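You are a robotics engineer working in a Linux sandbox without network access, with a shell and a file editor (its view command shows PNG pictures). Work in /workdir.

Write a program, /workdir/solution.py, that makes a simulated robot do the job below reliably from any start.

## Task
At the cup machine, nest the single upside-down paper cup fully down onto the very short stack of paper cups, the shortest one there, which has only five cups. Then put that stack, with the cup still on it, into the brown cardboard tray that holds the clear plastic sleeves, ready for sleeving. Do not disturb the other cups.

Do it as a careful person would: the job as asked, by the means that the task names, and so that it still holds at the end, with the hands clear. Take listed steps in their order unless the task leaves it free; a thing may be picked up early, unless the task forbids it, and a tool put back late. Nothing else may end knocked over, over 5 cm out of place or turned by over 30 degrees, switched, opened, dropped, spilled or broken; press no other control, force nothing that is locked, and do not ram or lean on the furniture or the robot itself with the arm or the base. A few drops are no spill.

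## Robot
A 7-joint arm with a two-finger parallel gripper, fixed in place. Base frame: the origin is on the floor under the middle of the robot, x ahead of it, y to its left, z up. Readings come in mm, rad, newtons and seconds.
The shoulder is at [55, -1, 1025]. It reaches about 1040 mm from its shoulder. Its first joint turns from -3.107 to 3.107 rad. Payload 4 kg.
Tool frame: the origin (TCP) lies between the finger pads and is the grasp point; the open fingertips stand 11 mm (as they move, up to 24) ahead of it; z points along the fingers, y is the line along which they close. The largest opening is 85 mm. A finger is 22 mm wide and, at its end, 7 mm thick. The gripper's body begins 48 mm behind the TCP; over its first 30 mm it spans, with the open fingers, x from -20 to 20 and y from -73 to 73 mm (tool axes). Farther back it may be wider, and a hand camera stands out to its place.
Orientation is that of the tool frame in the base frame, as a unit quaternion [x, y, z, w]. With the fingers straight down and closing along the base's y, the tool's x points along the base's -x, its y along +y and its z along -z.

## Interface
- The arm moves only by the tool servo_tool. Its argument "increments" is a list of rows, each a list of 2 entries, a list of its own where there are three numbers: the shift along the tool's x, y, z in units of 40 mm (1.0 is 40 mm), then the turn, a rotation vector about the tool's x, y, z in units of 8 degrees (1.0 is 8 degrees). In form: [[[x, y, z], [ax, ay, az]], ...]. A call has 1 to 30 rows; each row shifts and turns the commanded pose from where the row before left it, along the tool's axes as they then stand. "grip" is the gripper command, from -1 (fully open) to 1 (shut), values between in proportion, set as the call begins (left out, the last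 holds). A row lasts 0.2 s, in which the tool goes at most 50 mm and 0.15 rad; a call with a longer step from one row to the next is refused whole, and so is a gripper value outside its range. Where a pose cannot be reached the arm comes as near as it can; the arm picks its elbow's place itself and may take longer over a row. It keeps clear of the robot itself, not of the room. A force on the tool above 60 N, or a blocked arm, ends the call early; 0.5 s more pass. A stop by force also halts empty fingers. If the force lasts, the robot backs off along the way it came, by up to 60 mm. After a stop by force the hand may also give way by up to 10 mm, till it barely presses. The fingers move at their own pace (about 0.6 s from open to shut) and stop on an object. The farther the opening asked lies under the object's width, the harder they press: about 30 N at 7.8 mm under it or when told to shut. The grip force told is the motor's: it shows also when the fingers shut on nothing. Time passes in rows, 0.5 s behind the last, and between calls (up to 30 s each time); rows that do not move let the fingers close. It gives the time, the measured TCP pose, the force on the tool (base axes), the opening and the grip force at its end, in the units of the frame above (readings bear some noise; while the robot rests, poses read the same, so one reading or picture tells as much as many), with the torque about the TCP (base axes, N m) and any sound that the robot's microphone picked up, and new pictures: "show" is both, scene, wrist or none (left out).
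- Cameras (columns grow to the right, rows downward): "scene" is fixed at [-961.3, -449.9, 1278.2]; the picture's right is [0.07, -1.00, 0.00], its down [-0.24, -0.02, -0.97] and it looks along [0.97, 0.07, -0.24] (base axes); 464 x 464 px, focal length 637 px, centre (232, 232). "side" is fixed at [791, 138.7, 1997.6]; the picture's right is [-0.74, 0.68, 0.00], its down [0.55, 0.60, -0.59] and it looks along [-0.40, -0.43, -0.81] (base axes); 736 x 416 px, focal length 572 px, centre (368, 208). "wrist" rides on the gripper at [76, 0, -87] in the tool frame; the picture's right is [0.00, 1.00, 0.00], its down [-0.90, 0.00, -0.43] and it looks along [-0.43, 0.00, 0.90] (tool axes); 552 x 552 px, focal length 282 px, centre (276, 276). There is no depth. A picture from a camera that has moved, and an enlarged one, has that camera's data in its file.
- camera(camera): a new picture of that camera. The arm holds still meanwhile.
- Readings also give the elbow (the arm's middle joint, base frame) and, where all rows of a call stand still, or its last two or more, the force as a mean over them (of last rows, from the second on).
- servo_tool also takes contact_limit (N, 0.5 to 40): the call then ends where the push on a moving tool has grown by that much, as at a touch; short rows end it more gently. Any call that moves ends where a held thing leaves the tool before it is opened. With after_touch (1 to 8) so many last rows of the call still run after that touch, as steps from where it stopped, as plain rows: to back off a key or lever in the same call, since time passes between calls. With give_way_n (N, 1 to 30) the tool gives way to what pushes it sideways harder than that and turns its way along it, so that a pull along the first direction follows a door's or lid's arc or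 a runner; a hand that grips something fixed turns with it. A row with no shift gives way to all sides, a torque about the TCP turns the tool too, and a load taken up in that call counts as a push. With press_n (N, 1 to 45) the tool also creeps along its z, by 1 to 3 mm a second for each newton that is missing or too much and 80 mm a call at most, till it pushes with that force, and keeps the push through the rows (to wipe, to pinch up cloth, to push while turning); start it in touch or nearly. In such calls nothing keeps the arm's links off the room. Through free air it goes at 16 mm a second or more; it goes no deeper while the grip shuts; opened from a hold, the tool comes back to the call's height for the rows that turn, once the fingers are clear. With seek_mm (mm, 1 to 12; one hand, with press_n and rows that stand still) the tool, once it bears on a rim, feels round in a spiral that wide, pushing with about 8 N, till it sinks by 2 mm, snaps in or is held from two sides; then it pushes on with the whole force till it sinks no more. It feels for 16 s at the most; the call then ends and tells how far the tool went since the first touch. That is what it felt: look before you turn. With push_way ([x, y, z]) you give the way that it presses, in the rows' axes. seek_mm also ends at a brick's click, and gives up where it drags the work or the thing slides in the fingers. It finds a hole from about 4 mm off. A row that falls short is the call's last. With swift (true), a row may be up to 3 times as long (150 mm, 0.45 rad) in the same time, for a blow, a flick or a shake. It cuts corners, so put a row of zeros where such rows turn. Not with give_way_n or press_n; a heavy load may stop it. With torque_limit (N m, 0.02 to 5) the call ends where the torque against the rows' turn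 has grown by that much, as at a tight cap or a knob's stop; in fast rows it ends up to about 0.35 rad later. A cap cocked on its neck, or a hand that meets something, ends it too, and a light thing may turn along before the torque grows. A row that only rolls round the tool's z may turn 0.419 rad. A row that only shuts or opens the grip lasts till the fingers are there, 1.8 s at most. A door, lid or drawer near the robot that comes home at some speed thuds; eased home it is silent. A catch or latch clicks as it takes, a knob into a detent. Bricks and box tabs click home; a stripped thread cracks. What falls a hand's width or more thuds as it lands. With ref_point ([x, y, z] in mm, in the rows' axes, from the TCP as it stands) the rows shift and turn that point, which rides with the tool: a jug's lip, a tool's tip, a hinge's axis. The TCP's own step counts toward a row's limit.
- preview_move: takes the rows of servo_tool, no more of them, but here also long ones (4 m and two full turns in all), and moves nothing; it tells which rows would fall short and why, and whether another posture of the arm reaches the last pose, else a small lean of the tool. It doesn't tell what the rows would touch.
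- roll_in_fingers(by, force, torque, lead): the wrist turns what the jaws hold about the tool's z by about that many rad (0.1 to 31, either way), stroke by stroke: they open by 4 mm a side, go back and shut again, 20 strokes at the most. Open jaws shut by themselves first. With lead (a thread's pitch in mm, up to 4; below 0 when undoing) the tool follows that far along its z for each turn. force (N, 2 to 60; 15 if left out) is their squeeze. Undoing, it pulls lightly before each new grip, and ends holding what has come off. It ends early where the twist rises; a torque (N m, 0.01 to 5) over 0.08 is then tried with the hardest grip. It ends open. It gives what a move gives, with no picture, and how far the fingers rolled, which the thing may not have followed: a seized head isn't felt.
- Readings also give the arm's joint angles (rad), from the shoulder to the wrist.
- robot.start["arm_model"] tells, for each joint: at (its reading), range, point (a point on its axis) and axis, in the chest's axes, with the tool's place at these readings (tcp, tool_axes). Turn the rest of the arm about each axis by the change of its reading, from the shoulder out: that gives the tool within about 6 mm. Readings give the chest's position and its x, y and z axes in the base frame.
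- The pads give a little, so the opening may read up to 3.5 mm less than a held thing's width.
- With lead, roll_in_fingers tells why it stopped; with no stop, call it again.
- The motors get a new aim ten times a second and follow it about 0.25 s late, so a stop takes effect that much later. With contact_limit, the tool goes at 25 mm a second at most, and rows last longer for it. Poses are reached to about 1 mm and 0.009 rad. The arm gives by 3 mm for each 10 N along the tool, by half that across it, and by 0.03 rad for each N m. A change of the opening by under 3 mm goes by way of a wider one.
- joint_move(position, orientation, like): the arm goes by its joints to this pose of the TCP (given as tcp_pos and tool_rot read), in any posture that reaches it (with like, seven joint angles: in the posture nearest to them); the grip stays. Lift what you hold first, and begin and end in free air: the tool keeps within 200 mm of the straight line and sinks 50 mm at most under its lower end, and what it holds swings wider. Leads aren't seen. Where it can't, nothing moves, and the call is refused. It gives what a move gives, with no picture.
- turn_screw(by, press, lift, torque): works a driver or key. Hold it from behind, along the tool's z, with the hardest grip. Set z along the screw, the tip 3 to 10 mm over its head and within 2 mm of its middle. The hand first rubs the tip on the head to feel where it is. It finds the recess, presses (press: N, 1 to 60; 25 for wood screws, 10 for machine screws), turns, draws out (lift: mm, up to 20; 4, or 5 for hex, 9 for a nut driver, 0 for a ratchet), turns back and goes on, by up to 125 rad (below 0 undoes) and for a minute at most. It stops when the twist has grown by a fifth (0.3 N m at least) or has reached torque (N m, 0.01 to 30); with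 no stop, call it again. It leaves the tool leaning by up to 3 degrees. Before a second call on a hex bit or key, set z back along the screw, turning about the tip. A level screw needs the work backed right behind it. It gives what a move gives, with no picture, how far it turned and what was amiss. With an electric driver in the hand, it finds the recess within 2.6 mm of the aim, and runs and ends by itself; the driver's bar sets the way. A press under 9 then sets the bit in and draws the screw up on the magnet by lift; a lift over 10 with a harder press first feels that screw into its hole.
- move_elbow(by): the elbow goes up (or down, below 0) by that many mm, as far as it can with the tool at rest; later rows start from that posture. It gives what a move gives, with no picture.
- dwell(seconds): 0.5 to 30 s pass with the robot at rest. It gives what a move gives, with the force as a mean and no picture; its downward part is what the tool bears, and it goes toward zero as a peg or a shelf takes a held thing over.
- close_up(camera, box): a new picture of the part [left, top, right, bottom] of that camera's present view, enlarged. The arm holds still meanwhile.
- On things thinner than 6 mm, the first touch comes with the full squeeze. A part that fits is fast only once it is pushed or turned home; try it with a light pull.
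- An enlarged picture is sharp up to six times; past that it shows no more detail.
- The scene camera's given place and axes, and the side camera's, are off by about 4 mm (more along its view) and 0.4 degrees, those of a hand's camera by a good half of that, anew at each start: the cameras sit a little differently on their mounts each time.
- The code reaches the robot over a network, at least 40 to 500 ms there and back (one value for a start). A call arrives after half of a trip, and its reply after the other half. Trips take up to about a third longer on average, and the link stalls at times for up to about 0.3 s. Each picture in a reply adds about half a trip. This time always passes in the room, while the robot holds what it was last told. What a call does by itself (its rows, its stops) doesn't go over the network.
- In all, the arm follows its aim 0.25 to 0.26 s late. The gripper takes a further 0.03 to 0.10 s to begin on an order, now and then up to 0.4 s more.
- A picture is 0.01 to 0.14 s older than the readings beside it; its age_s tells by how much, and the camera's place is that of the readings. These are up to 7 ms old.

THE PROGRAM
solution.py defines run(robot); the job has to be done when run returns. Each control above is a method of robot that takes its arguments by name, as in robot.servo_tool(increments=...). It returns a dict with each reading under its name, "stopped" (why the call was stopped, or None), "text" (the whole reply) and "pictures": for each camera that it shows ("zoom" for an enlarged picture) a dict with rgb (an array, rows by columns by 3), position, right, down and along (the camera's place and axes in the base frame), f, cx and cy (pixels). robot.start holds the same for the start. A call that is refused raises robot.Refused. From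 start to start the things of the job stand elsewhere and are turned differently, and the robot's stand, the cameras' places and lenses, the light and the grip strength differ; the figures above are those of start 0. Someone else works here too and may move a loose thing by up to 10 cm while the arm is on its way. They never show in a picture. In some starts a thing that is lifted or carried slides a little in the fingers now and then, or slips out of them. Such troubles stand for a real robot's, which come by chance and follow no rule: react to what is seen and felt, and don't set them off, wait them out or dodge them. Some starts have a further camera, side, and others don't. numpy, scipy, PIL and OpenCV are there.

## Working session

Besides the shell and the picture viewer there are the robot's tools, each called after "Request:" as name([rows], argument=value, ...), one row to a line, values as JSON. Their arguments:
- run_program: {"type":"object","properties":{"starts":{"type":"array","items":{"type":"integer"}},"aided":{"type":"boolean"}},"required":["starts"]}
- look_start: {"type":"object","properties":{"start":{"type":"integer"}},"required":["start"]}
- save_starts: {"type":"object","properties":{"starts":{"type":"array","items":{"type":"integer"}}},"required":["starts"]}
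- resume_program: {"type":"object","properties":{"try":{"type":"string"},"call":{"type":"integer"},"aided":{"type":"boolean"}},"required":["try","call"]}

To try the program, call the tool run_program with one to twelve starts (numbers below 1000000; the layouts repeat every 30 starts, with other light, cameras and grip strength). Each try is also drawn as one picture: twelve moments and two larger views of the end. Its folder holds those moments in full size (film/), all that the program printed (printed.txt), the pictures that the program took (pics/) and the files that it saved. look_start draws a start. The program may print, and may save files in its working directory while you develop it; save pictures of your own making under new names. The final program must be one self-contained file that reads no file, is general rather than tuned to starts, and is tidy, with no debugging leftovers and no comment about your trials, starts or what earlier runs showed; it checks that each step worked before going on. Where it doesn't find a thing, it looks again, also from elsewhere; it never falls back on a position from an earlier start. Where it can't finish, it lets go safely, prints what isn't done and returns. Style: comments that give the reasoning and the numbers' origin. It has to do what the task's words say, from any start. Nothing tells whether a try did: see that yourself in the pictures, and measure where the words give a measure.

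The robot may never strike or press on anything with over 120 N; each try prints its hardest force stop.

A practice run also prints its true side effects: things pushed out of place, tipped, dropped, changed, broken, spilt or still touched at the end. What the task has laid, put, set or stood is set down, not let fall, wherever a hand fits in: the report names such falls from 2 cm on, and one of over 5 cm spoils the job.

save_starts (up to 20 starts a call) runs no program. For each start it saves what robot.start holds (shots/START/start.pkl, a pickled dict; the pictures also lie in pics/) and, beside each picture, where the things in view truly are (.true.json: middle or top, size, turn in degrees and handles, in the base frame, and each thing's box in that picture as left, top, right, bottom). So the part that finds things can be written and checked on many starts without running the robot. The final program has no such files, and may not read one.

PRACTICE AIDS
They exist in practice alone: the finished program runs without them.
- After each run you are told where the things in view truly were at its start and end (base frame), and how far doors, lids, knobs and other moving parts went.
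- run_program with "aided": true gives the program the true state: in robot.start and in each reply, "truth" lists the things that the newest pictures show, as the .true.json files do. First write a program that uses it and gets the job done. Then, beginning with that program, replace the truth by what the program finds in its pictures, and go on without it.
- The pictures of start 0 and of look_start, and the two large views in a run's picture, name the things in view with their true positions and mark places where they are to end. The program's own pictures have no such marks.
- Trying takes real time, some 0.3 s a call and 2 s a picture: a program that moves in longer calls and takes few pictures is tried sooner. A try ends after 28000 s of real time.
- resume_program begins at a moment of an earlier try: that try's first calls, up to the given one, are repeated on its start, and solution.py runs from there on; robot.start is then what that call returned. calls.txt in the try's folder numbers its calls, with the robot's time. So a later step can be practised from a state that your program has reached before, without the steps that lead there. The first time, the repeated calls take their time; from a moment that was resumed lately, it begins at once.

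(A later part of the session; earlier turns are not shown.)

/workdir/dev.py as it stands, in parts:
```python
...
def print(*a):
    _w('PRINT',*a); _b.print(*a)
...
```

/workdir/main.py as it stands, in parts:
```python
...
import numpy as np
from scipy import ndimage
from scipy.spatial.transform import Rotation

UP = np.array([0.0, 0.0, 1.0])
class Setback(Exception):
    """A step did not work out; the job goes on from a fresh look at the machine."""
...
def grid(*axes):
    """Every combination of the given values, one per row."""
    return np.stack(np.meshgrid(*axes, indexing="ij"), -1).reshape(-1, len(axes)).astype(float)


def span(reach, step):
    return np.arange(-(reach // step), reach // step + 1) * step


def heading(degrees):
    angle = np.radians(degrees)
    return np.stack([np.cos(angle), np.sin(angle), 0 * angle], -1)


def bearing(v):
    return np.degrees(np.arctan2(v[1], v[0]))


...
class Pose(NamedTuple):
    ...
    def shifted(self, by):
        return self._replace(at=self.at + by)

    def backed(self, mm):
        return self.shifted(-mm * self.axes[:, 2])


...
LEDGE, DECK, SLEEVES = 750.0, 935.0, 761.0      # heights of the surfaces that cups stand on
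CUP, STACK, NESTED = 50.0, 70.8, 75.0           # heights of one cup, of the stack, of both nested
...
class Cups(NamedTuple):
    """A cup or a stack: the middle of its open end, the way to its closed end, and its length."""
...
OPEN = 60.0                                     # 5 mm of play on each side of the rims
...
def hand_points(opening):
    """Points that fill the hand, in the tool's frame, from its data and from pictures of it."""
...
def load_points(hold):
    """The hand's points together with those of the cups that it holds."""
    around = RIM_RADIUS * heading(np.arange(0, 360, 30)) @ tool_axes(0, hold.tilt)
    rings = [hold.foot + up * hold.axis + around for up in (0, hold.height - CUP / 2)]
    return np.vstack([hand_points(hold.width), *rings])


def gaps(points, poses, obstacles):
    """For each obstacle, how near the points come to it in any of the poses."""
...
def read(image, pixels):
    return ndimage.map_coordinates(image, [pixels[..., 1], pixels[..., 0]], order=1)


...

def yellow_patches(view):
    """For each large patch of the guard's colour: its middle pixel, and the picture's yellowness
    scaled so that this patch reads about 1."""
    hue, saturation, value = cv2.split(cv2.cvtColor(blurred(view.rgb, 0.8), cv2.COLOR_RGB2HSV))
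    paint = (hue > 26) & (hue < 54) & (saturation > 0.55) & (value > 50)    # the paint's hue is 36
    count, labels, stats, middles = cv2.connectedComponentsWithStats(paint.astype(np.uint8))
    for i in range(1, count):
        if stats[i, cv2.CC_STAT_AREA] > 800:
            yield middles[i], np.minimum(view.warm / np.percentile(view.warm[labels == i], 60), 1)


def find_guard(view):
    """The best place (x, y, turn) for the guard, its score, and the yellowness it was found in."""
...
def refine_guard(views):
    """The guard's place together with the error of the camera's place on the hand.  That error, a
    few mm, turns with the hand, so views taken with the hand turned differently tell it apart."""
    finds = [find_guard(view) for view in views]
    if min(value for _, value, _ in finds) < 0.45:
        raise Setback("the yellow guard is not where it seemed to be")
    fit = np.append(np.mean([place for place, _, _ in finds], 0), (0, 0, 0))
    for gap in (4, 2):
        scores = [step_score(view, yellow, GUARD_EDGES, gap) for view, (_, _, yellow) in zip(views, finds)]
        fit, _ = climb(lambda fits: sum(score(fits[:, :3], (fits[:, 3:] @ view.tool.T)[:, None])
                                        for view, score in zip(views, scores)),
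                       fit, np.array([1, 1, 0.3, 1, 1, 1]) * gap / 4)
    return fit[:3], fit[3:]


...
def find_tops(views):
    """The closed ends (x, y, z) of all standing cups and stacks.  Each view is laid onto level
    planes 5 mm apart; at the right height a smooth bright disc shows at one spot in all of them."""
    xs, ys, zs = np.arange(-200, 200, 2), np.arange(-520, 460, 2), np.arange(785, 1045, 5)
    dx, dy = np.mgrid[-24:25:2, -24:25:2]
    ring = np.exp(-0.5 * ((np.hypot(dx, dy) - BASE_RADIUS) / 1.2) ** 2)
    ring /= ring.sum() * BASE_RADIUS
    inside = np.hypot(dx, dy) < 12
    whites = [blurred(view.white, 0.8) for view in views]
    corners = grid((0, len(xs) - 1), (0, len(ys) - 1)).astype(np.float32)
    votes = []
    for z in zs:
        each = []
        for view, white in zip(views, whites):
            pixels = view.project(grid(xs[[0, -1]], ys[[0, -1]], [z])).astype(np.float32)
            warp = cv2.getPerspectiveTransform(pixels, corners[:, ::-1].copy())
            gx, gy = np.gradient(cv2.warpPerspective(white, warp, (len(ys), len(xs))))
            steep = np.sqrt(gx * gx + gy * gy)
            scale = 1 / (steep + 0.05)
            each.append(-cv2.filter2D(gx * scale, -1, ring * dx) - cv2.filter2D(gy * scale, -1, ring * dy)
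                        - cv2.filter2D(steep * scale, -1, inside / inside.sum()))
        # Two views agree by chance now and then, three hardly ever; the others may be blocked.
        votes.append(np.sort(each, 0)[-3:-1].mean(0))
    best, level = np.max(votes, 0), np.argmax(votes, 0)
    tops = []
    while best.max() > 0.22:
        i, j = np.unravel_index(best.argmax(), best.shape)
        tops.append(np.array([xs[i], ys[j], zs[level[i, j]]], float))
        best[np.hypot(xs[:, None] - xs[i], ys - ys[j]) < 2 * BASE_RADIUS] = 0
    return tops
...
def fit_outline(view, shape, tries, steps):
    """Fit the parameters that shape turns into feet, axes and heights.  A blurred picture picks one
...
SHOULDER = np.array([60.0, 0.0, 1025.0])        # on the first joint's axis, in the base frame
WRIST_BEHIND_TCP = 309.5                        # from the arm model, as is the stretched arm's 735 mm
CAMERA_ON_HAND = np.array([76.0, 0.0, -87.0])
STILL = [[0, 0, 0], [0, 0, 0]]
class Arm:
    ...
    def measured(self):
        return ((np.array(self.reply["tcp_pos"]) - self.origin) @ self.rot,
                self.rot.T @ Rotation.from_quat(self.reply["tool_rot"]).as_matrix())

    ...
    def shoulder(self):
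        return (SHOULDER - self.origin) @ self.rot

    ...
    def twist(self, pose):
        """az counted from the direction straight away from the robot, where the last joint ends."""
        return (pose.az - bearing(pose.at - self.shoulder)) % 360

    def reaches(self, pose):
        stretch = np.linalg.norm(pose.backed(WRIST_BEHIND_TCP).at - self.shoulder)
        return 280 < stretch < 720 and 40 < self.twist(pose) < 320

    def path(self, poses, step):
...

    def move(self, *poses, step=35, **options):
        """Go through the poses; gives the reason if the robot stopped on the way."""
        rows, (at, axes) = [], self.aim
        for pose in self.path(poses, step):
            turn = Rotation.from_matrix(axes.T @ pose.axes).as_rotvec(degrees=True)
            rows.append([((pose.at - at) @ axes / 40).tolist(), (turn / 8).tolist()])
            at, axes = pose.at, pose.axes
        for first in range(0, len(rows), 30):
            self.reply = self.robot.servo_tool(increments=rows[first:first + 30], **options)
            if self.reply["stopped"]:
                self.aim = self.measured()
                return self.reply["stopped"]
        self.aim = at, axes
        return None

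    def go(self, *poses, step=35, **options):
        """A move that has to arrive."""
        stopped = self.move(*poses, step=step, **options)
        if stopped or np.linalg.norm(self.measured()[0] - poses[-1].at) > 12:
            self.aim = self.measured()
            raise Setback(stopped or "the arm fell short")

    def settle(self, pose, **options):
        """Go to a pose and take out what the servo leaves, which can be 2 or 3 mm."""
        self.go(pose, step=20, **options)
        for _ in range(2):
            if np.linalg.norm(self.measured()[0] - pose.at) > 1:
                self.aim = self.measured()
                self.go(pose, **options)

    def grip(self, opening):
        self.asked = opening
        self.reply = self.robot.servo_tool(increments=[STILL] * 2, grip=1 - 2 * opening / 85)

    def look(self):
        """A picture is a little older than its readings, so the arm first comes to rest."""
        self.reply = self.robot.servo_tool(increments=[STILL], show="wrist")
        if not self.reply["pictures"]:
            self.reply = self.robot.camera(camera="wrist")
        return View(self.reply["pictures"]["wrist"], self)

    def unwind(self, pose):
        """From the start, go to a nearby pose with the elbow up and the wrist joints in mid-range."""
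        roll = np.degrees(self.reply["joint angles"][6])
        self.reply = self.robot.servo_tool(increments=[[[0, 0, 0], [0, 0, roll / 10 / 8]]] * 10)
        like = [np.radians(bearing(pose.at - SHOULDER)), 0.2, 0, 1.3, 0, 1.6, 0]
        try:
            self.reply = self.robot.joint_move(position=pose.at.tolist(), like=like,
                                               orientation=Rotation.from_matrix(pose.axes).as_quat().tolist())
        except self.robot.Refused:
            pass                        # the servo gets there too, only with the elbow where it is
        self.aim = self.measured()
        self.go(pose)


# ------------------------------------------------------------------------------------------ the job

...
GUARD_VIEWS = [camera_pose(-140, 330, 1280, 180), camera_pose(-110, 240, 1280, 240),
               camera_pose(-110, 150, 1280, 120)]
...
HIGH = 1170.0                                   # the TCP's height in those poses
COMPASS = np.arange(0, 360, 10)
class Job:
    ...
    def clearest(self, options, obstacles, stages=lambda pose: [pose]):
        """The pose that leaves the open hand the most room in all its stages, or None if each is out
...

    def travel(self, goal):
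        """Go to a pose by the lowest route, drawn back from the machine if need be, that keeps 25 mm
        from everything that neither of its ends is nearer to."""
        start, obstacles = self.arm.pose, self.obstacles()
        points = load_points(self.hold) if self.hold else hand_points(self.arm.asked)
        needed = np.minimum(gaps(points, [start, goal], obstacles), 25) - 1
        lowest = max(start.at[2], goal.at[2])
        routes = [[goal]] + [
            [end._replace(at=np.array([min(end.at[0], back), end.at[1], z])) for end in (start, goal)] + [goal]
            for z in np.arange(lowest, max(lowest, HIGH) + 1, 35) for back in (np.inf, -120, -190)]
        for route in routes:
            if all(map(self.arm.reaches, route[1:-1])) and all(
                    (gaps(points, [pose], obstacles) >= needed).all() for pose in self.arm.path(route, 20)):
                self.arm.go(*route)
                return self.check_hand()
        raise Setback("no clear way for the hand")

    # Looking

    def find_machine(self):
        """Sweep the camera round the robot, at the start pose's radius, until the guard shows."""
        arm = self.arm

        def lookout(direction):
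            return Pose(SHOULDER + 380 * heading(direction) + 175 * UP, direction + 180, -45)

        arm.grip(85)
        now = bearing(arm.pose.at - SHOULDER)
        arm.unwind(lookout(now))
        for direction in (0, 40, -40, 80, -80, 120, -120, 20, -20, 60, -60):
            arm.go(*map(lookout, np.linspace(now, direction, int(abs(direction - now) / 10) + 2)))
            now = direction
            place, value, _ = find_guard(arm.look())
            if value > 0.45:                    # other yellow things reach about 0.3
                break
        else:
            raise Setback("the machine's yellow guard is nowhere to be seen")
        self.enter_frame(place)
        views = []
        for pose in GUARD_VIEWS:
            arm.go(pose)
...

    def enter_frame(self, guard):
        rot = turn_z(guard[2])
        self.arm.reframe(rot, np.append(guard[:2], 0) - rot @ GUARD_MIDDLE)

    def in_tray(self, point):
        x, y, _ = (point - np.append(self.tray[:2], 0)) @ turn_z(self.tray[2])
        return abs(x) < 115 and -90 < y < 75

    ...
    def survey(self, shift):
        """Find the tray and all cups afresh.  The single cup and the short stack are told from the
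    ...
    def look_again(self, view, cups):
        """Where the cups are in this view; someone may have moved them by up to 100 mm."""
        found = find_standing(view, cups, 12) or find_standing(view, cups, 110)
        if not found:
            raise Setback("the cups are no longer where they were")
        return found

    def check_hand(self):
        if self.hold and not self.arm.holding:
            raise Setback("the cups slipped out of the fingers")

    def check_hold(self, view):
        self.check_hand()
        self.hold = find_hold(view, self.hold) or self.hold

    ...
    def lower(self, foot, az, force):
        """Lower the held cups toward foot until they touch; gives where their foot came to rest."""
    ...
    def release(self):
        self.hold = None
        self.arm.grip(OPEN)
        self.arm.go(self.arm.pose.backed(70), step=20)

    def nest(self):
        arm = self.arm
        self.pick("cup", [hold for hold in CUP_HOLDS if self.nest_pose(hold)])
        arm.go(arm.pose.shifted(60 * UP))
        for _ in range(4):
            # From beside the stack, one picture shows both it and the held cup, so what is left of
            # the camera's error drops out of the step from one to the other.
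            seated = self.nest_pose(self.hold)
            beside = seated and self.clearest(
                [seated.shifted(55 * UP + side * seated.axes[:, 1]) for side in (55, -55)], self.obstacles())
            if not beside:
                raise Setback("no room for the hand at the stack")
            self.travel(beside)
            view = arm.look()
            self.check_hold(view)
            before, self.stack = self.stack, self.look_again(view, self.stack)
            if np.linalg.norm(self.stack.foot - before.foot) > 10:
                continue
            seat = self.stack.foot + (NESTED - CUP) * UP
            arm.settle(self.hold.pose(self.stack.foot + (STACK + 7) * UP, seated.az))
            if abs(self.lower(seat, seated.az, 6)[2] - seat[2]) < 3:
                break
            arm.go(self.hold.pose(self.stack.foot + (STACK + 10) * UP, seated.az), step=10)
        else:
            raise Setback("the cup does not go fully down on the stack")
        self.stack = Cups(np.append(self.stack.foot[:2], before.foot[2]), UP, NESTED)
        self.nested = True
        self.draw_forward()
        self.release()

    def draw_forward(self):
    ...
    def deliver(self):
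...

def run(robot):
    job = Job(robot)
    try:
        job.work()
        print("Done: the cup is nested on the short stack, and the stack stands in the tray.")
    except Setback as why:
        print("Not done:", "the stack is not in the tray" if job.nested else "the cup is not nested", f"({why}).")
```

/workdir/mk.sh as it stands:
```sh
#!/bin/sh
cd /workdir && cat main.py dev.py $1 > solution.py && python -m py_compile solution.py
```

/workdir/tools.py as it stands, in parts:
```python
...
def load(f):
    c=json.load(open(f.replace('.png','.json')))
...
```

Request:
run_program(starts=[2,7,10,4,19], aided=true)

```text
start 2: the program ran to its end; ended at 10 s after 4 calls; force stops 0; side effects: none; picture: runs/012_start2/film.png
truly, at the start (base frame, mm): paper cup stack middle [675.0, 71.0, 970.0], turned -160.0 degrees; cardboard tray middle [524.0, -392.0, 784.0], turned -90.0 degrees; top cup middle [476.0, -18.0, 872.0], turned 106.0 degrees; top cup middle [478.0, -72.0, 876.0], turned -60.0 degrees; top cup middle [528.0, -103.0, 880.0], turned -90.0 degrees; top cup middle [571.0, -146.0, 918.0], turned -35.0 degrees; paper cup stack middle [477.0, -16.0, 821.0], turned 106.0 degrees; top cup middle [627.0, -114.0, 939.0], turned 60.0 degrees; paper cup stack middle [479.0, -70.0, 823.0], turned -60.0 degrees; top cup middle [579.0, -94.0, 880.0], turned 180.0 degrees; top cup middle [676.0, -96.0, 977.0], turned -123.0 degrees; top cup middle [491.0, -174.0, 859.0], turned 179.0 degrees; paper cup stack middle [529.0, -102.0, 825.0], turned -90.0 degrees; paper cup stack middle [572.0, -147.0, 865.0], turned -35.0 degrees; paper cup stack middle [627.0, -115.0, 886.0], turned 60.0 degrees; paper cup stack middle [676.0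, -96.0, 924.0], turned -123.0 degrees
truly, at the end (base frame, mm): paper cup stack middle [675.0, 71.0, 970.0], turned -160.0 degrees; cardboard tray middle [524.0, -392.0, 784.0], turned -90.0 degrees; top cup middle [476.0, -18.0, 872.0], turned 106.0 degrees; top cup middle [478.0, -72.0, 876.0], turned -60.0 degrees; top cup middle [676.0, -96.0, 977.0], turned -123.0 degrees; top cup middle [627.0, -114.0, 939.0], turned 60.0 degrees; top cup middle [571.0, -146.0, 918.0], turned -35.0 degrees; top cup middle [528.0, -103.0, 880.0], turned -90.0 degrees; top cup middle [579.0, -94.0, 880.0], turned 180.0 degrees; top cup middle [715.0, -129.0, 993.0], turned 137.0 degrees; paper cup stack middle [676.0, -96.0, 924.0], turned -123.0 degrees; paper cup stack middle [477.0, -16.0, 821.0], turned 106.0 degrees; deck start button middle [717.0, 53.0, 955.0], slid to -0.0 (shut 0.0, open 3.0); paper cup stack middle [627.0, -115.0, 886.0], turned 60.0 degrees; paper cup stack middle [479.0, -70.0, 823.0], turned -60.0 degrees; deck stop button middle [717.0, 79.0, 955.0], slid to -0.0 (shut 0.0, open 3.0)
truly, parts that move: deck start button slides from 0 (shut) to 3 (open) mm: -0 at the start, -0 to -0 on the way, -0 at the end; deck stop button slides from 0 (shut) to 3 (open) mm: -0 at the start, -0 to -0 on the way, -0 at the end
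0 REF it found no way there; nothing moved
0 [0.721, -0.436, 0.374, 1.944, 0.492, 0.888, -0.487] 9.4 None [-0.2 -0.1 -0.5]
0 [0.688, -0.431, 0.361, 1.944, 0.468, 0.876, -0.461] 10.4 None [ 0.2  0.4 -0.3]

start 7: the program ran to its end; ended at 8 s after 4 calls; force stops 0; side effects: none; picture: runs/012_start7/film.png
truly, at the start (base frame, mm): paper cup stack middle [552.0, -376.0, 970.0], turned -9.0 degrees; cardboard tray middle [128.0, -612.0, 784.0], turned -135.0 degrees; top cup middle [709.0, -87.0, 947.0], turned 85.0 degrees; paper cup stack middle [710.0, -87.0, 895.0], turned 85.0 degrees; top cup middle [752.0, 30.0, 956.0], turned -106.0 degrees; top cup middle [658.0, 113.0, 876.0], turned -160.0 degrees; top cup middle [576.0, 180.0, 876.0], turned 66.0 degrees; top cup middle [359.0, -314.0, 872.0], turned 61.0 degrees; paper cup stack middle [752.0, 31.0, 903.0], turned -106.0 degrees; top cup middle [502.0, -219.0, 775.0], turned -135.0 degrees; top cup middle [502.0, 247.0, 876.0], turned -135.0 degrees; counted cup stack middle [658.0, 113.0, 823.0], turned -160.0 degrees; counted cup stack middle [576.0, 180.0, 823.0], turned 66.0 degrees; paper cup stack middle [710.0, -87.0, 809.0], turned 85.0 degrees; paper cup stack middle [361.0, -314.0, 821.0], turned 61.0 degrees; top cup middle [323.0, -353.0, 876.0], turned -105.0 degrees
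truly, at the end (base frame, mm): paper cup stack middle [552.0, -376.0, 970.0], turned -9.0 degrees; cardboard tray middle [128.0, -612.0, 784.0], turned -135.0 degrees; top cup middle [709.0, -87.0, 947.0], turned 85.0 degrees; top cup middle [576.0, 180.0, 876.0], turned 66.0 degrees; top cup middle [752.0, 30.0, 956.0], turned -106.0 degrees; top cup middle [658.0, 113.0, 876.0], turned -160.0 degrees; top cup middle [502.0, 247.0, 876.0], turned -135.0 degrees; paper cup stack middle [710.0, -87.0, 895.0], turned 85.0 degrees; paper cup stack middle [752.0, 31.0, 903.0], turned -106.0 degrees; counted cup stack middle [576.0, 180.0, 823.0], turned 66.0 degrees; counted cup stack middle [658.0, 113.0, 823.0], turned -160.0 degrees; counted cup stack middle [502.0, 247.0, 823.0], turned -135.0 degrees
-8 REF it found no way there; nothing moved
-4 [0.634, -0.433, 0.367, 1.943, 0.478, 0.883, -0.475] 7.2 None [ 0.4 -0.   0.3]
0 [0.73, -0.438, 0.379, 1.944, 0.501, 0.89, -0.494] 8.2 None [ 0.2 -0.3 -0.2]

start 10: the program ran to its end; ended at 12 s after 4 calls; force stops 0; side effects: none; picture: runs/012_start10/film.png
truly, at the start (base frame, mm): paper cup stack middle [660.0, 81.0, 970.0], turned -162.0 degrees; cardboard tray middle [524.0, -392.0, 784.0], turned -90.0 degrees; top cup middle [476.0, -18.0, 872.0], turned 106.0 degrees; top cup middle [478.0, -72.0, 876.0], turned -60.0 degrees; top cup middle [528.0, -103.0, 880.0], turned -90.0 degrees; top cup middle [571.0, -146.0, 918.0], turned -35.0 degrees; paper cup stack middle [477.0, -16.0, 821.0], turned 106.0 degrees; top cup middle [627.0, -114.0, 939.0], turned 60.0 degrees; paper cup stack middle [479.0, -70.0, 823.0], turned -60.0 degrees; top cup middle [579.0, -94.0,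 880.0], turned 180.0 degrees; top cup middle [676.0, -96.0, 977.0], turned -123.0 degrees; top cup middle [491.0, -174.0, 859.0], turned 179.0 degrees; paper cup stack middle [529.0, -102.0, 825.0], turned -90.0 degrees; paper cup stack middle [572.0, -147.0, 865.0], turned -35.0 degrees; paper cup stack middle [627.0, -115.0, 886.0], turned 60.0 degrees; deck start button middle [717.0, 53.0, 955.0], slid to -0.0 (shut 0.0, open 3.0)
truly, at the end (base frame, mm): paper cup stack middle [660.0, 81.0, 970.0], turned -162.0 degrees; cardboard tray middle [524.0, -392.0, 784.0], turned -90.0 degrees; top cup middle [476.0, -18.0, 872.0], turned 106.0 degrees; top cup middle [478.0, -72.0, 876.0], turned -60.0 degrees; top cup middle [676.0, -96.0, 977.0], turned -123.0 degrees; top cup middle [627.0, -114.0, 939.0], turned 60.0 degrees; top cup middle [571.0, -146.0, 918.0], turned -35.0 degrees; top cup middle [528.0, -103.0, 880.0], turned -90.0 degrees; top cup middle [579.0, -94.0, 880.0], turned 180.0 degrees; top cup middle [715.0, -129.0, 993.0], turned 137.0 degrees; paper cup stack middle [676.0, -96.0, 924.0], turned -123.0 degrees; paper cup stack middle [477.0, -16.0, 821.0], turned 106.0 degrees; deck start button middle [717.0, 53.0, 955.0], slid to -0.0 (shut 0.0, open 3.0); paper cup stack middle [627.0, -115.0, 886.0], turned 60.0 degrees; paper cup stack middle [479.0, -70.0, 823.0], turned -60.0 degrees; deck stop button middle [717.0, 79.0, 955.0], slid to -0.0 (shut 0.0, open 3.0)
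truly, parts that move: deck start button slides from 0 (shut) to 3 (open) mm: -0 at the start, -0 to -0 on the way, -0 at the end; deck stop button slides from 0 (shut) to 3 (open) mm: -0 at the start, -0 to -0 on the way, -0 at the end
6 REF it found no way there; nothing moved
3 [0.764, -0.438, 0.37, 1.948, 0.49, 0.883, -0.478] 10.6 None [-0.2 -0.4 -0.5]
0 [0.703, -0.435, 0.368, 1.944, 0.482, 0.881, -0.48] 11.6 None [ 0.2 -0.2 -0.3]

start 4: the program ran to its end; ended at 14 s after 4 calls; force stops 0; side effects: none; picture: runs/012_start4/film.png
truly, at the start (base frame, mm): paper cup stack middle [513.0, -404.0, 970.0], turned 39.0 degrees; cardboard tray middle [93.0, -648.0, 784.0], turned -135.0 degrees; top cup middle [224.0, -470.0, 859.0], turned 134.0 degrees; top cup middle [206.0, -518.0, 859.0], turned 174.0 degrees; paper cup stack middle [224.0, -470.0, 815.0], turned 134.0 degrees; top cup middle [288.0, -389.0, 876.0], turned -105.0 degrees; paper cup stack middle [205.0, -518.0, 815.0], turned 174.0 degrees; top cup middle [301.0, -507.0, 918.0], turned -80.0 degrees; top cup middle [301.0, -446.0, 880.0], turned -135.0 degrees
truly, at the end (base frame, mm): paper cup stack middle [513.0, -404.0, 970.0], turned 39.0 degrees; cardboard tray middle [93.0, -648.0, 784.0], turned -135.0 degrees; top cup middle [674.0, -122.0, 947.0], turned 85.0 degrees; top cup middle [541.0, 145.0, 876.0], turned 66.0 degrees; top cup middle [716.0, -5.0, 956.0], turned -106.0 degrees; top cup middle [622.0, 78.0, 876.0], turned -160.0 degrees; top cup middle [467.0, 212.0, 876.0], turned -135.0 degrees; paper cup stack middle [674.0, -122.0, 895.0], turned 85.0 degrees; paper cup stack middle [717.0, -4.0, 903.0], turned -106.0 degrees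; counted cup stack middle [541.0, 145.0, 823.0], turned 66.0 degrees; top cup middle [605.0, 216.0, 876.0], turned 133.0 degrees; counted cup stack middle [622.0, 78.0, 823.0], turned -160.0 degrees; top cup middle [527.0, 279.0, 876.0], turned -68.0 degrees
-108 REF it found no way there; nothing moved
-54 [-1.63, -0.414, -0.351, 1.93, -0.464, 0.873, 0.468] 7.2 None [-0.   0.1 -0.1]
0 [0.726, -0.438, 0.377, 1.943, 0.497, 0.892, -0.497] 14.1 None [ 0.   0.1 -0.2]

start 19: the program ran to its end; ended at 12 s after 4 calls; force stops 0; side effects: none; picture: runs/012_start19/film.png
truly, at the start (base frame, mm): paper cup stack middle [460.0, 568.0, 970.0], turned -109.0 degrees; cardboard tray middle [683.0, 129.0, 784.0], turned -45.0 degrees; top cup middle [424.0, 323.0, 876.0], turned -15.0 degrees; top cup middle [385.0, 360.0, 872.0], turned 151.0 degrees; top cup middle [543.0, 336.0, 918.0], turned 10.0 degrees; top cup middle [481.0, 336.0, 880.0], turned -45.0 degrees; top cup middle [559.0, 398.0, 939.0], turned 105.0 degrees; top cup middle [505.0, 259.0, 859.0], turned -136.0 degrees; top cup middle [581.0, 445.0, 977.0], turned -78.0 degrees; top cup middle [511.0, 379.0, 880.0], turned -135.0 degrees; paper cup stack middle [423.0, 325.0, 823.0], turned -15.0 degrees; paper cup stack middle [543.0, 336.0, 865.0], turned 10.0 degrees; paper cup stack middle [384.0, 361.0, 821.0], turned 151.0 degrees; top cup middle [553.0, 242.0, 859.0], turned -96.0 degrees; paper cup stack middle [560.0, 398.0, 886.0], turned 105.0 degrees; paper cup stack middle [481.0, 338.0, 825.0], turned -45.0 degrees
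truly, at the end (base frame, mm): paper cup stack middle [460.0, 568.0, 970.0], turned -109.0 degrees; cardboard tray middle [683.0, 129.0, 784.0], turned -45.0 degrees; main switch middle [781.0, -68.0, 1310.0], turned to 90.0 degrees (shut 0.0, open 90.0); green start button middle [835.0, -115.0, 1310.0], slid to -0.0 (shut 0.0, open 4.0); top cup middle [553.0, 242.0, 859.0], turned -96.0 degrees; top cup middle [505.0, 259.0, 859.0], turned -136.0 degrees; cup shell stack middle [781.0, 275.0, 1180.0], turned -45.0 degrees; top cup middle [672.0, 307.0, 968.0], turned -151.0 degrees; top cup middle [543.0, 336.0, 918.0], turned 10.0 degrees
truly, parts that move: main switch turns from 0 (shut) to 90 (open) degrees: 90 at the start, 90 to 90 on the way, 90 at the end; green start button slides from 0 (shut) to 4 (open) mm: -0 at the start, -0 to -0 on the way, -0 at the end
41 [0.044, -0.41, -0.346, 1.927, -0.457, 0.876, 0.466] 7.4 None [ 0.1 -0.6 -0.1]
21 [1.037, -0.429, 0.358, 1.943, 0.457, 0.876, -0.45] 10.8 None [0.2 0.1 0.3]
0 [0.735, -0.442, 0.382, 1.944, 0.501, 0.894, -0.496] 12.4 None [-0.8 -0.7  0. ]
```

```bash
cd /workdir && python - <<'E'
import pickle
d=pickle.load(open('shots/0/start.pkl','rb'))
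m=d['arm_model']
print(m)
E
tail -25 runs/009_start19/log.txt | cut -c1-200; tail -12 runs/009_start19/calls.txt | cut -c1-200; cat runs/011_start2/printed.txt | cut -c1-900
```

```text
{'at': [-1.42803, 0.16389, 0.41417, 1.35752, -0.06597, 1.63363, -1.3083], 'range': [[-3.05433, 3.05433], [-2.19911, 2.19911], [-3.05433, 3.05433], [0.03491, 2.53073], [-3.05433, 3.05433], [-2.04204, 2.04204], [-3.05433, 3.05433]], 'point': [[60.0, 0.0, -128.4], [54.7, -0.8, 0.0], [53.3, -35.6, 207.6], [64.3, -71.3, 414.7], [16.5, -273.8, 427.4], [-10.7, -376.0, 434.1], [-10.6, -376.1, 266.6]], 'axis': [[0.0, 0.0, 1.0], [0.9898, 0.1424, 0.0], [-0.0232, 0.1614, -0.9866], [0.9627, -0.2626, -0.0656], [0.2587, 0.9639, -0.0629], [0.9658, -0.2592, 0.0001], [-0.0001, 0.0001, 1.0]], 'slides': [False, False, False, False, False, False, False], 'tcp': [-10.6, -376.1, 124.6], 'tool_axes': [[-1.0, -0.0003, -0.0001], [-0.0003, 1.0, -0.0001], [0.0001, -0.0001, -1.0]]}
   look [-138.7 -219.7 1168.3] az180 t-30 op 85.2 0.0 T 201.7  #22 | st [55.7 81.1 970.0] t0
   move [-209.8 -371.3 1168.9] az180 t-30 op 85.2 0.1 T 203.5  
   look [-209.1 -370.7 1168.5] az180 t-30 op 85.2 0.1 T 204.3  #23 | st [55.7 81.1 970.0] t0
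    find_tray ([-90.1 -395.0 0.5],0.66) 0.7s
    find_tops <21> 21.3s
== nest
== pick cup (Hold([13.0 0.0 35.7],20,50.00,45.50),Hold([-20.6 0.0 32.3],-40,50.00,45.50))
   grip [-209.1 -370.7 1168.5] az180 t-30 op 60.3 0.1 T 227.9  
   move [-192.0 113.7 1169.3] az240 t20 op 60.3 0.1 T 232.3  
PRINT Setback: the arm fell short
== free_hand
   move [-192.6 113.3 1170.6] az236 t15 op 60.3 0.0 T 233.2  
   grip [-192.7 113.7 1169.8] az236 t15 op 60.3 0.2 T 234.2  
   move [-192.7 113.7 1169.8] az236 t15 op 60.3 0.0 T 235.0  
== survey [-30.0 25.0 0.0]
   grip [-192.7 113.7 1169.7] az236 t15 op 84.9 0.0 T 236.2  
   move [-199.5 293.7 1122.9] az180 t-30 op 84.9 0.0 T 238.6  
PRINT Setback: the arm fell short
== free_hand
   move [-198.4 294.1 1123.1] az193 t-21 op 84.9 0.0 T 239.4  
   grip [-198.5 294.2 1123.2] az193 t-21 op 60.5 0.0 T 240.6  
   move [-218.4 288.7 1180.4] az193 t-21 op 60.5 0.1 T 241.7  
PRINT Not done: the cup is not nested (too many setbacks).
frame error at stack [-2.0 -2.1 0.0] yaw -0.07
FRAME [477.9 468.3 0.0] 44.93 [0.8 -1.0 -1.1]
88 203.5 s servo_tool
89 204.3 s servo_tool
90 227.9 s servo_tool
91 232.3 s servo_tool
92 233.2 s servo_tool
93 234.2 s servo_tool
94 235.0 s servo_tool
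95 236.2 s servo_tool
96 238.6 s servo_tool
97 239.4 s servo_tool
98 240.6 s servo_tool
99 241.7 s servo_tool
[-1.902, 0.532, -2.51, 1.925, 0.819, 1.04, -0.766]
{'stopped': None, 'text': 'would fall short: row 13, 14, 15, 16, 17, 18, 19, 20, 21, 22, 23, 24, 25 (row 13: joint 1, 6 at its end (1 is at the shoulder); short by 15.0 mm and 0.0 rad; no clear posture reaches the last pose from here)', 'would fall short': 'row 13, 14, 15, 16, 17, 18, 19, 20, 21, 22, 23, 24, 25 (row 13: joint 1, 6 at its end (1 is at the shoulder); short by 15.0 mm and 0.0 rad; no clear posture reaches the last pose from here)'}
[694, 711, 728, 745, 762, 779, 797, 815, 832, 850]
mv [ 0.4 -0.2  1.2]; 0 [0.3 0.1 1. ]; 0 [0.3 0.1 1.1]; 1 [ 0.1  0.9 -0.1]; 1 [1.  0.  0.2]; slow [-0.3  0.7 -0.1]; 
mv [-0.9  0.7 -0.7]; 0 [-1.1  0.7 -0.5]; 0 [-1.   0.8 -0.5]; 1 [-0.2  0.5 -1.4]; 1 [-1.2  0.2 -1.5]; slow [ 0.3  0.3 -0.6]; 
mv [ 0.   0.2 -0.5]; 0 [ 0.   0.  -0.6]; 0 [ 0.   0.  -0.6]; 1 [-0.2  0.8 -0.6]; 1 [-0.3 -0.3 -0.6]; slow [-0.1  0.5  0.6]; 
mv [-0.3 -0.8  1.2]; 0 [-0.2 -0.5  0.8]; 0 [-0.3 -0.5  0.8]; 1 [-0.5 -0.1  0.8]; 1 [-0.4  0.6  0.7]; slow [-0.2 -0.3  1.1]; 
```

```bash
cd /workdir
python - <<'E'
import re
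s=open('main.py').read()
def rep(a,b):
    global s
    assert s.count(a)==1,(s.count(a),a)
    s=s.replace(a,b)
rep("from scipy import ndimage\n","from scipy import ndimage, signal\n")
# faster sweep
rep('''    inside = np.hypot(dx, dy) < 12
    whites''','''    inside = np.hypot(dx, dy) < 12
    kernels = np.array([ring * dx, ring * dy, -1.0 * inside / inside.sum()], np.float32)
    whites''')
rep('''            scale = 1 / (steep + 0.05)
            each.append(-cv2.filter2D(gx * scale, -1, ring * dx) - cv2.filter2D(gy * scale, -1, ring * dy)
                        - cv2.filter2D(steep * scale, -1, inside / inside.sum()))
''','''            slopes = np.array([gx, gy, steep]) / (steep + 0.05)
            each.append(signal.fftconvolve(slopes, kernels, "same", axes=(1, 2)).sum(0))
''')
rep('''WRIST_BEHIND_TCP = 309.5                        # from the arm model, as is the stretched arm's 735 mm
''','''UPPER_ARM, FOREARM, HAND = 421.0, 314.4, 309.5  # shoulder to elbow to wrist to TCP, from the arm model
''')
rep('''        stretch = np.linalg.norm(pose.backed(WRIST_BEHIND_TCP).at - self.shoulder)
        return 280 < stretch < 720 and 40 < self.twist(pose) < 320
''','''        """Whether, with the elbow up, the elbow and the wrist (which bends by 117 degrees at most)
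        stay off their ends."""
        run = pose.backed(HAND).at - self.shoulder
        stretch = np.linalg.norm(run)
        if not (280 < stretch < 720 and 40 < self.twist(pose) < 320):
            return False
        slope = (np.arcsin(run[2] / stretch)
                 - np.arccos((stretch ** 2 + FOREARM ** 2 - UPPER_ARM ** 2) / (2 * stretch * FOREARM)))
        forearm = np.cos(slope) * heading(bearing(run)) + np.sin(slope) * UP
        return np.degrees(np.arccos(forearm @ pose.axes[:, 2])) < 113
''')
a=s.index('    def move(self, *poses'); b=s.index('    def grip(self, opening)')
s=s[:a]+'''    def move(self, *poses, step=35, **options):
        """Go through the poses; gives the reason if the arm stopped on the way."""
        path = self.path(poses, step)
        for first in range(0, len(path), 30):
            rows = []
            for pose in path[first:first + 30]:
                at, axes = self.aim
                turn = Rotation.from_matrix(axes.T @ pose.axes).as_rotvec(degrees=True)
                rows.append([((pose.at - at) @ axes / 40).tolist(), (turn / 8).tolist()])
                self.aim = pose.at, pose.axes
            self.reply = self.robot.servo_tool(increments=rows, **options)
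            at, axes = self.measured()
            short = np.linalg.norm(at - self.aim[0]) > 10 or abs(axes - self.aim[1]).max() > 0.06
            if self.reply["stopped"] or short:
                self.aim = at, axes
                return self.reply["stopped"] or "the arm fell short"
        return None

    def go(self, *poses, **options):
        """A move that has to arrive."""
        stopped = self.move(*poses, **options)
        if stopped:
            raise Setback(stopped)

    def settle(self, pose, **options):
        """Go to a pose and take out what the servo leaves, which can be 2 or 3 mm.  Part of that is
        new with every move, so only half of it is corrected each time."""
        self.go(pose, step=20, **options)
        for _ in range(3):
            error = self.measured()[0] - pose.at
            if np.linalg.norm(error) > 1.3:
                self.aim = pose.at + error / 2, pose.axes
                self.go(pose, **options)

'''+s[b:]
a=s.index('    def unwind(self, pose)'); b=s.index('# ------------------------------------------------------------------------------------------ the job')
s=s[:a]+'''    def unwind(self, poses):
        """Go by the joints to the first of the poses (base frame) that the robot finds a way to, with
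        the elbow up and the wrist in mid-range: from some start postures the servo runs into an end."""
        for pose in poses:
            try:
                self.reply = self.robot.joint_move(
                    position=pose.at.tolist(), orientation=Rotation.from_matrix(pose.axes).as_quat().tolist(),
                    like=[np.radians(bearing(pose.at - SHOULDER)), 0.2, 0, 1.3, 0, 1.6, 0])
            except self.robot.Refused:
                continue
            self.aim = self.measured()
            return


'''+s[b:]
a=s.index('    def travel(self, goal)'); b=s.index('    def enter_frame')
s=s[:a]+'''    def travel(self, goal):
        """Go to a pose by the shortest of some simple routes (straight, or level at some height and
        perhaps drawn back from the machine) that stays within reach and keeps 25 mm from everything
        that neither of its ends is nearer to."""
        start, obstacles = self.arm.pose, self.obstacles()
        points = load_points(self.hold) if self.hold else hand_points(self.arm.asked)
        needed = np.minimum(gaps(points, [start, goal], obstacles), 25) - 1
        routes = [[goal]]
        for z, back, turned in itertools.product(np.arange(min(start.at[2], goal.at[2]), HIGH + 35, 35),
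                                                 (np.inf, -120, -190), ((start, goal), (start, start), (goal, goal))):
            routes.append([like._replace(at=np.array([min(end.at[0], back), end.at[1], z]))
                           for end, like in zip((start, goal), turned)] + [goal])
        routes.sort(key=lambda route: round(sum(np.linalg.norm(b.at - a.at) for a, b in zip([start, *route], route))))
        for route in routes:
            path = self.arm.path(route, 20)
            if all(self.arm.reaches(pose) or np.linalg.norm(pose.at - start.at) < 25 for pose in path) and all(
                    (gaps(points, [pose], obstacles) >= needed).all() for pose in path):
                self.arm.go(*[pose for corner in route for pose in (corner, corner)])   # a pause keeps corners sharp
                return self.check_hand()
        raise Setback("no clear way for the hand")

    # Looking

    def find_machine(self):
        """Sweep the camera round the robot, at about the start pose's radius, until the guard shows."""
        arm = self.arm

        def lookout(direction):
            return Pose(arm.shoulder + 380 * heading(direction) + 175 * UP, direction + 180, -45)

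        arm.grip(85)
        arm.unwind(lookout(share * bearing(arm.pose.at - arm.shoulder) + nudge)
                   for nudge in (0, 5, -5) for share in (0.8, 0.6, 0.4, 0.2, 0))
        directions = [0, 45, -45, 90, -90, 135, -135, 22, -22, 68, -68]
        while directions:
            now, direction = bearing(arm.pose.at - arm.shoulder), directions.pop(0)
            arm.go(*map(lookout, np.linspace(now, direction, int(abs(direction - now) / 10) + 2)))
            place, value, _ = find_guard(arm.look())
            if value > GUARD_FITS:
                break
            if value > 0.3 and direction % 1 == 0:      # perhaps the guard at the picture's edge: face it
                directions.insert(0, bearing(place[:2] - arm.shoulder[:2]))
        else:
            raise Setback("the machine's yellow guard is nowhere to be seen")
        self.enter_frame(place)
        views = []
        for pose in GUARD_VIEWS:
            arm.go(pose)
            views.append(arm.look())
        place, arm.eye_shift = refine_guard(views)
        self.enter_frame(place)

'''+s[b:]
rep('''def yellow_patches(view):''','''GUARD_FITS = 0.52       # the guard in full view scores 0.6 to 0.8, a sunlit carton up to 0.45


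def yellow_patches(view):''')
s=s.replace(''']


GUARD_FITS''',''']
GUARD_FITS''')
rep("for _, value, _ in finds) < 0.45:","for _, value, _ in finds) < GUARD_FITS:")
a=s.index('        self.release()\n        self.stack = self.look_again(arm.look(), Cups(foot'); b=s.index('def run(robot)')
s=s[:a]+'''        self.stack = Cups(foot, UP, NESTED)
        self.release()

    def set_aside(self):
        """Stand the held cups on the free part of the ledge."""
        pose = self.clearest([self.hold.pose(np.array([-90, y, LEDGE]), az) for y in (140, 200, 260) for az in COMPASS],
                             self.obstacles(), lambda pose: [pose, pose.backed(70), pose.shifted(30 * UP)])
        if not pose:
            raise Setback("no room on the ledge")
        self.travel(pose.shifted(30 * UP))
        self.check_hold(self.arm.look())
        self.lower(pose.at + pose.axes @ self.hold.foot, pose.az, 3)

    def free_hand(self):
        """After a setback: put down what is held, open the fingers and draw them back."""
        arm = self.arm
        arm.move(arm.pose)                      # a slip may be reported only by the next call
        if self.hold and arm.holding:
            try:
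                arm.go(arm.pose.shifted(20 * UP))
                self.set_aside()
            except Setback:
                if arm.holding:
                    arm.move(arm.pose.shifted((LEDGE - arm.pose.at[2]) * UP), contact_limit=3)
        self.hold = None
        arm.grip(max(OPEN, arm.asked))
        if arm.pose.at[2] < HIGH - 70:
            arm.move(arm.pose.backed(70), contact_limit=10)

    def work(self):
        """Every round begins with a survey, so the last one confirms that the job is done."""
        self.find_machine()
        for attempt in range(8):
            try:
                self.survey(attempt % 2 * np.array([-30.0, 25.0, 0.0]))
                if not self.nested:
                    self.nest()
                if self.in_tray(self.stack.foot):
                    return
                self.deliver()
            except Setback as why:
                print("Setback:", why)
                self.free_hand()
        raise Setback("too many setbacks")


'''+s[b:]
open('main.py','w').write(s)
E
cat > t1.py <<'E'
import main as m, dv, time, numpy as np
V=dv.views('009_start4')
for idx in (range(6,11),range(12,17),range(22,27)):
    t=time.time(); tops=m.find_tops([V[i] for i in idx]); print(len(tops),time.time()-t)
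    print([tuple(map(int,t)) for t in tops])
for i,foot in ((18,(28,82.6,935)),(19,(25.4,85.6,935))):
    for h in (66.6,70.8,75,79.2):
        def shape(f): return f,m.UP,h
        print(i,h,m.fit_outline(V[i],shape,np.array(foot)+m.grid(m.span(12,2),m.span(12,2),[0]),(0.8,0.8,0.8)))
E
python t1.py
```

```text
20 3.119114637374878
[(-110, 156, 800), (-14, -206, 890), (-94, -96, 900), (-132, -168, 880), (-60, -228, 885), (-40, -274, 890), (68, -234, 1010), (-144, -10, 895), (-32, -38, 880), (138, -34, 985), (18, -254, 990), (92, -124, 1015), (-48, -140, 935), (4, -108, 960), (-110, -214, 880), (52, -90, 1000), (-42, -88, 900), (28, 82, 1000), (18, -52, 895), (-140, -64, 895)]
18 2.8378496170043945
[(-94, -96, 900), (-14, -206, 890), (-112, 154, 800), (68, -234, 1010), (-40, -274, 890), (-60, -228, 885), (-144, -10, 890), (-32, -36, 880), (-132, -166, 880), (18, -254, 990), (-142, -64, 895), (4, -108, 960), (-50, -138, 940), (16, -52, 900), (-42, -88, 900), (-110, -214, 880), (50, -90, 1000), (28, 82, 1000)]
19 2.809569835662842
[(-14, -206, 890), (-130, -168, 880), (-94, -96, 900), (-60, -228, 885), (-40, -276, 885), (68, -234, 1010), (136, -34, 985), (92, -124, 1015), (-110, -214, 880), (-144, -10, 895), (18, -254, 990), (-48, -140, 935), (-32, -36, 880), (4, -108, 960), (-140, -64, 895), (52, -90, 1000), (-42, -86, 900), (-84, -400, 830), (16, -52, 900)]
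18 66.6 (array([ 27.4,  80.2, 941.5]), np.float64(0.7617248551795338))
18 70.8 (array([ 28.2,  82.6, 935.7]), np.float64(0.7746501907435012))
18 75 (array([ 28.9,  85.1, 929.7]), np.float64(0.7496444484017153))
18 79.2 (array([ 27.4,  80.2, 929. ]), np.float64(0.637841901573702))
19 66.6 (array([ 25.4,  84.7, 939. ]), np.float64(0.5322992929899131))
19 70.8 (array([ 24.8,  85.6, 941.5]), np.float64(0.715034176718728))
19 75 (array([ 25.4,  85.6, 936.6]), np.float64(0.72005279239302))
19 79.2 (array([ 25.6,  85.6, 932.2]), np.float64(0.7132100107272253))
```

```bash
cd /workdir && ./mk.sh
```

```text
(no output)
```

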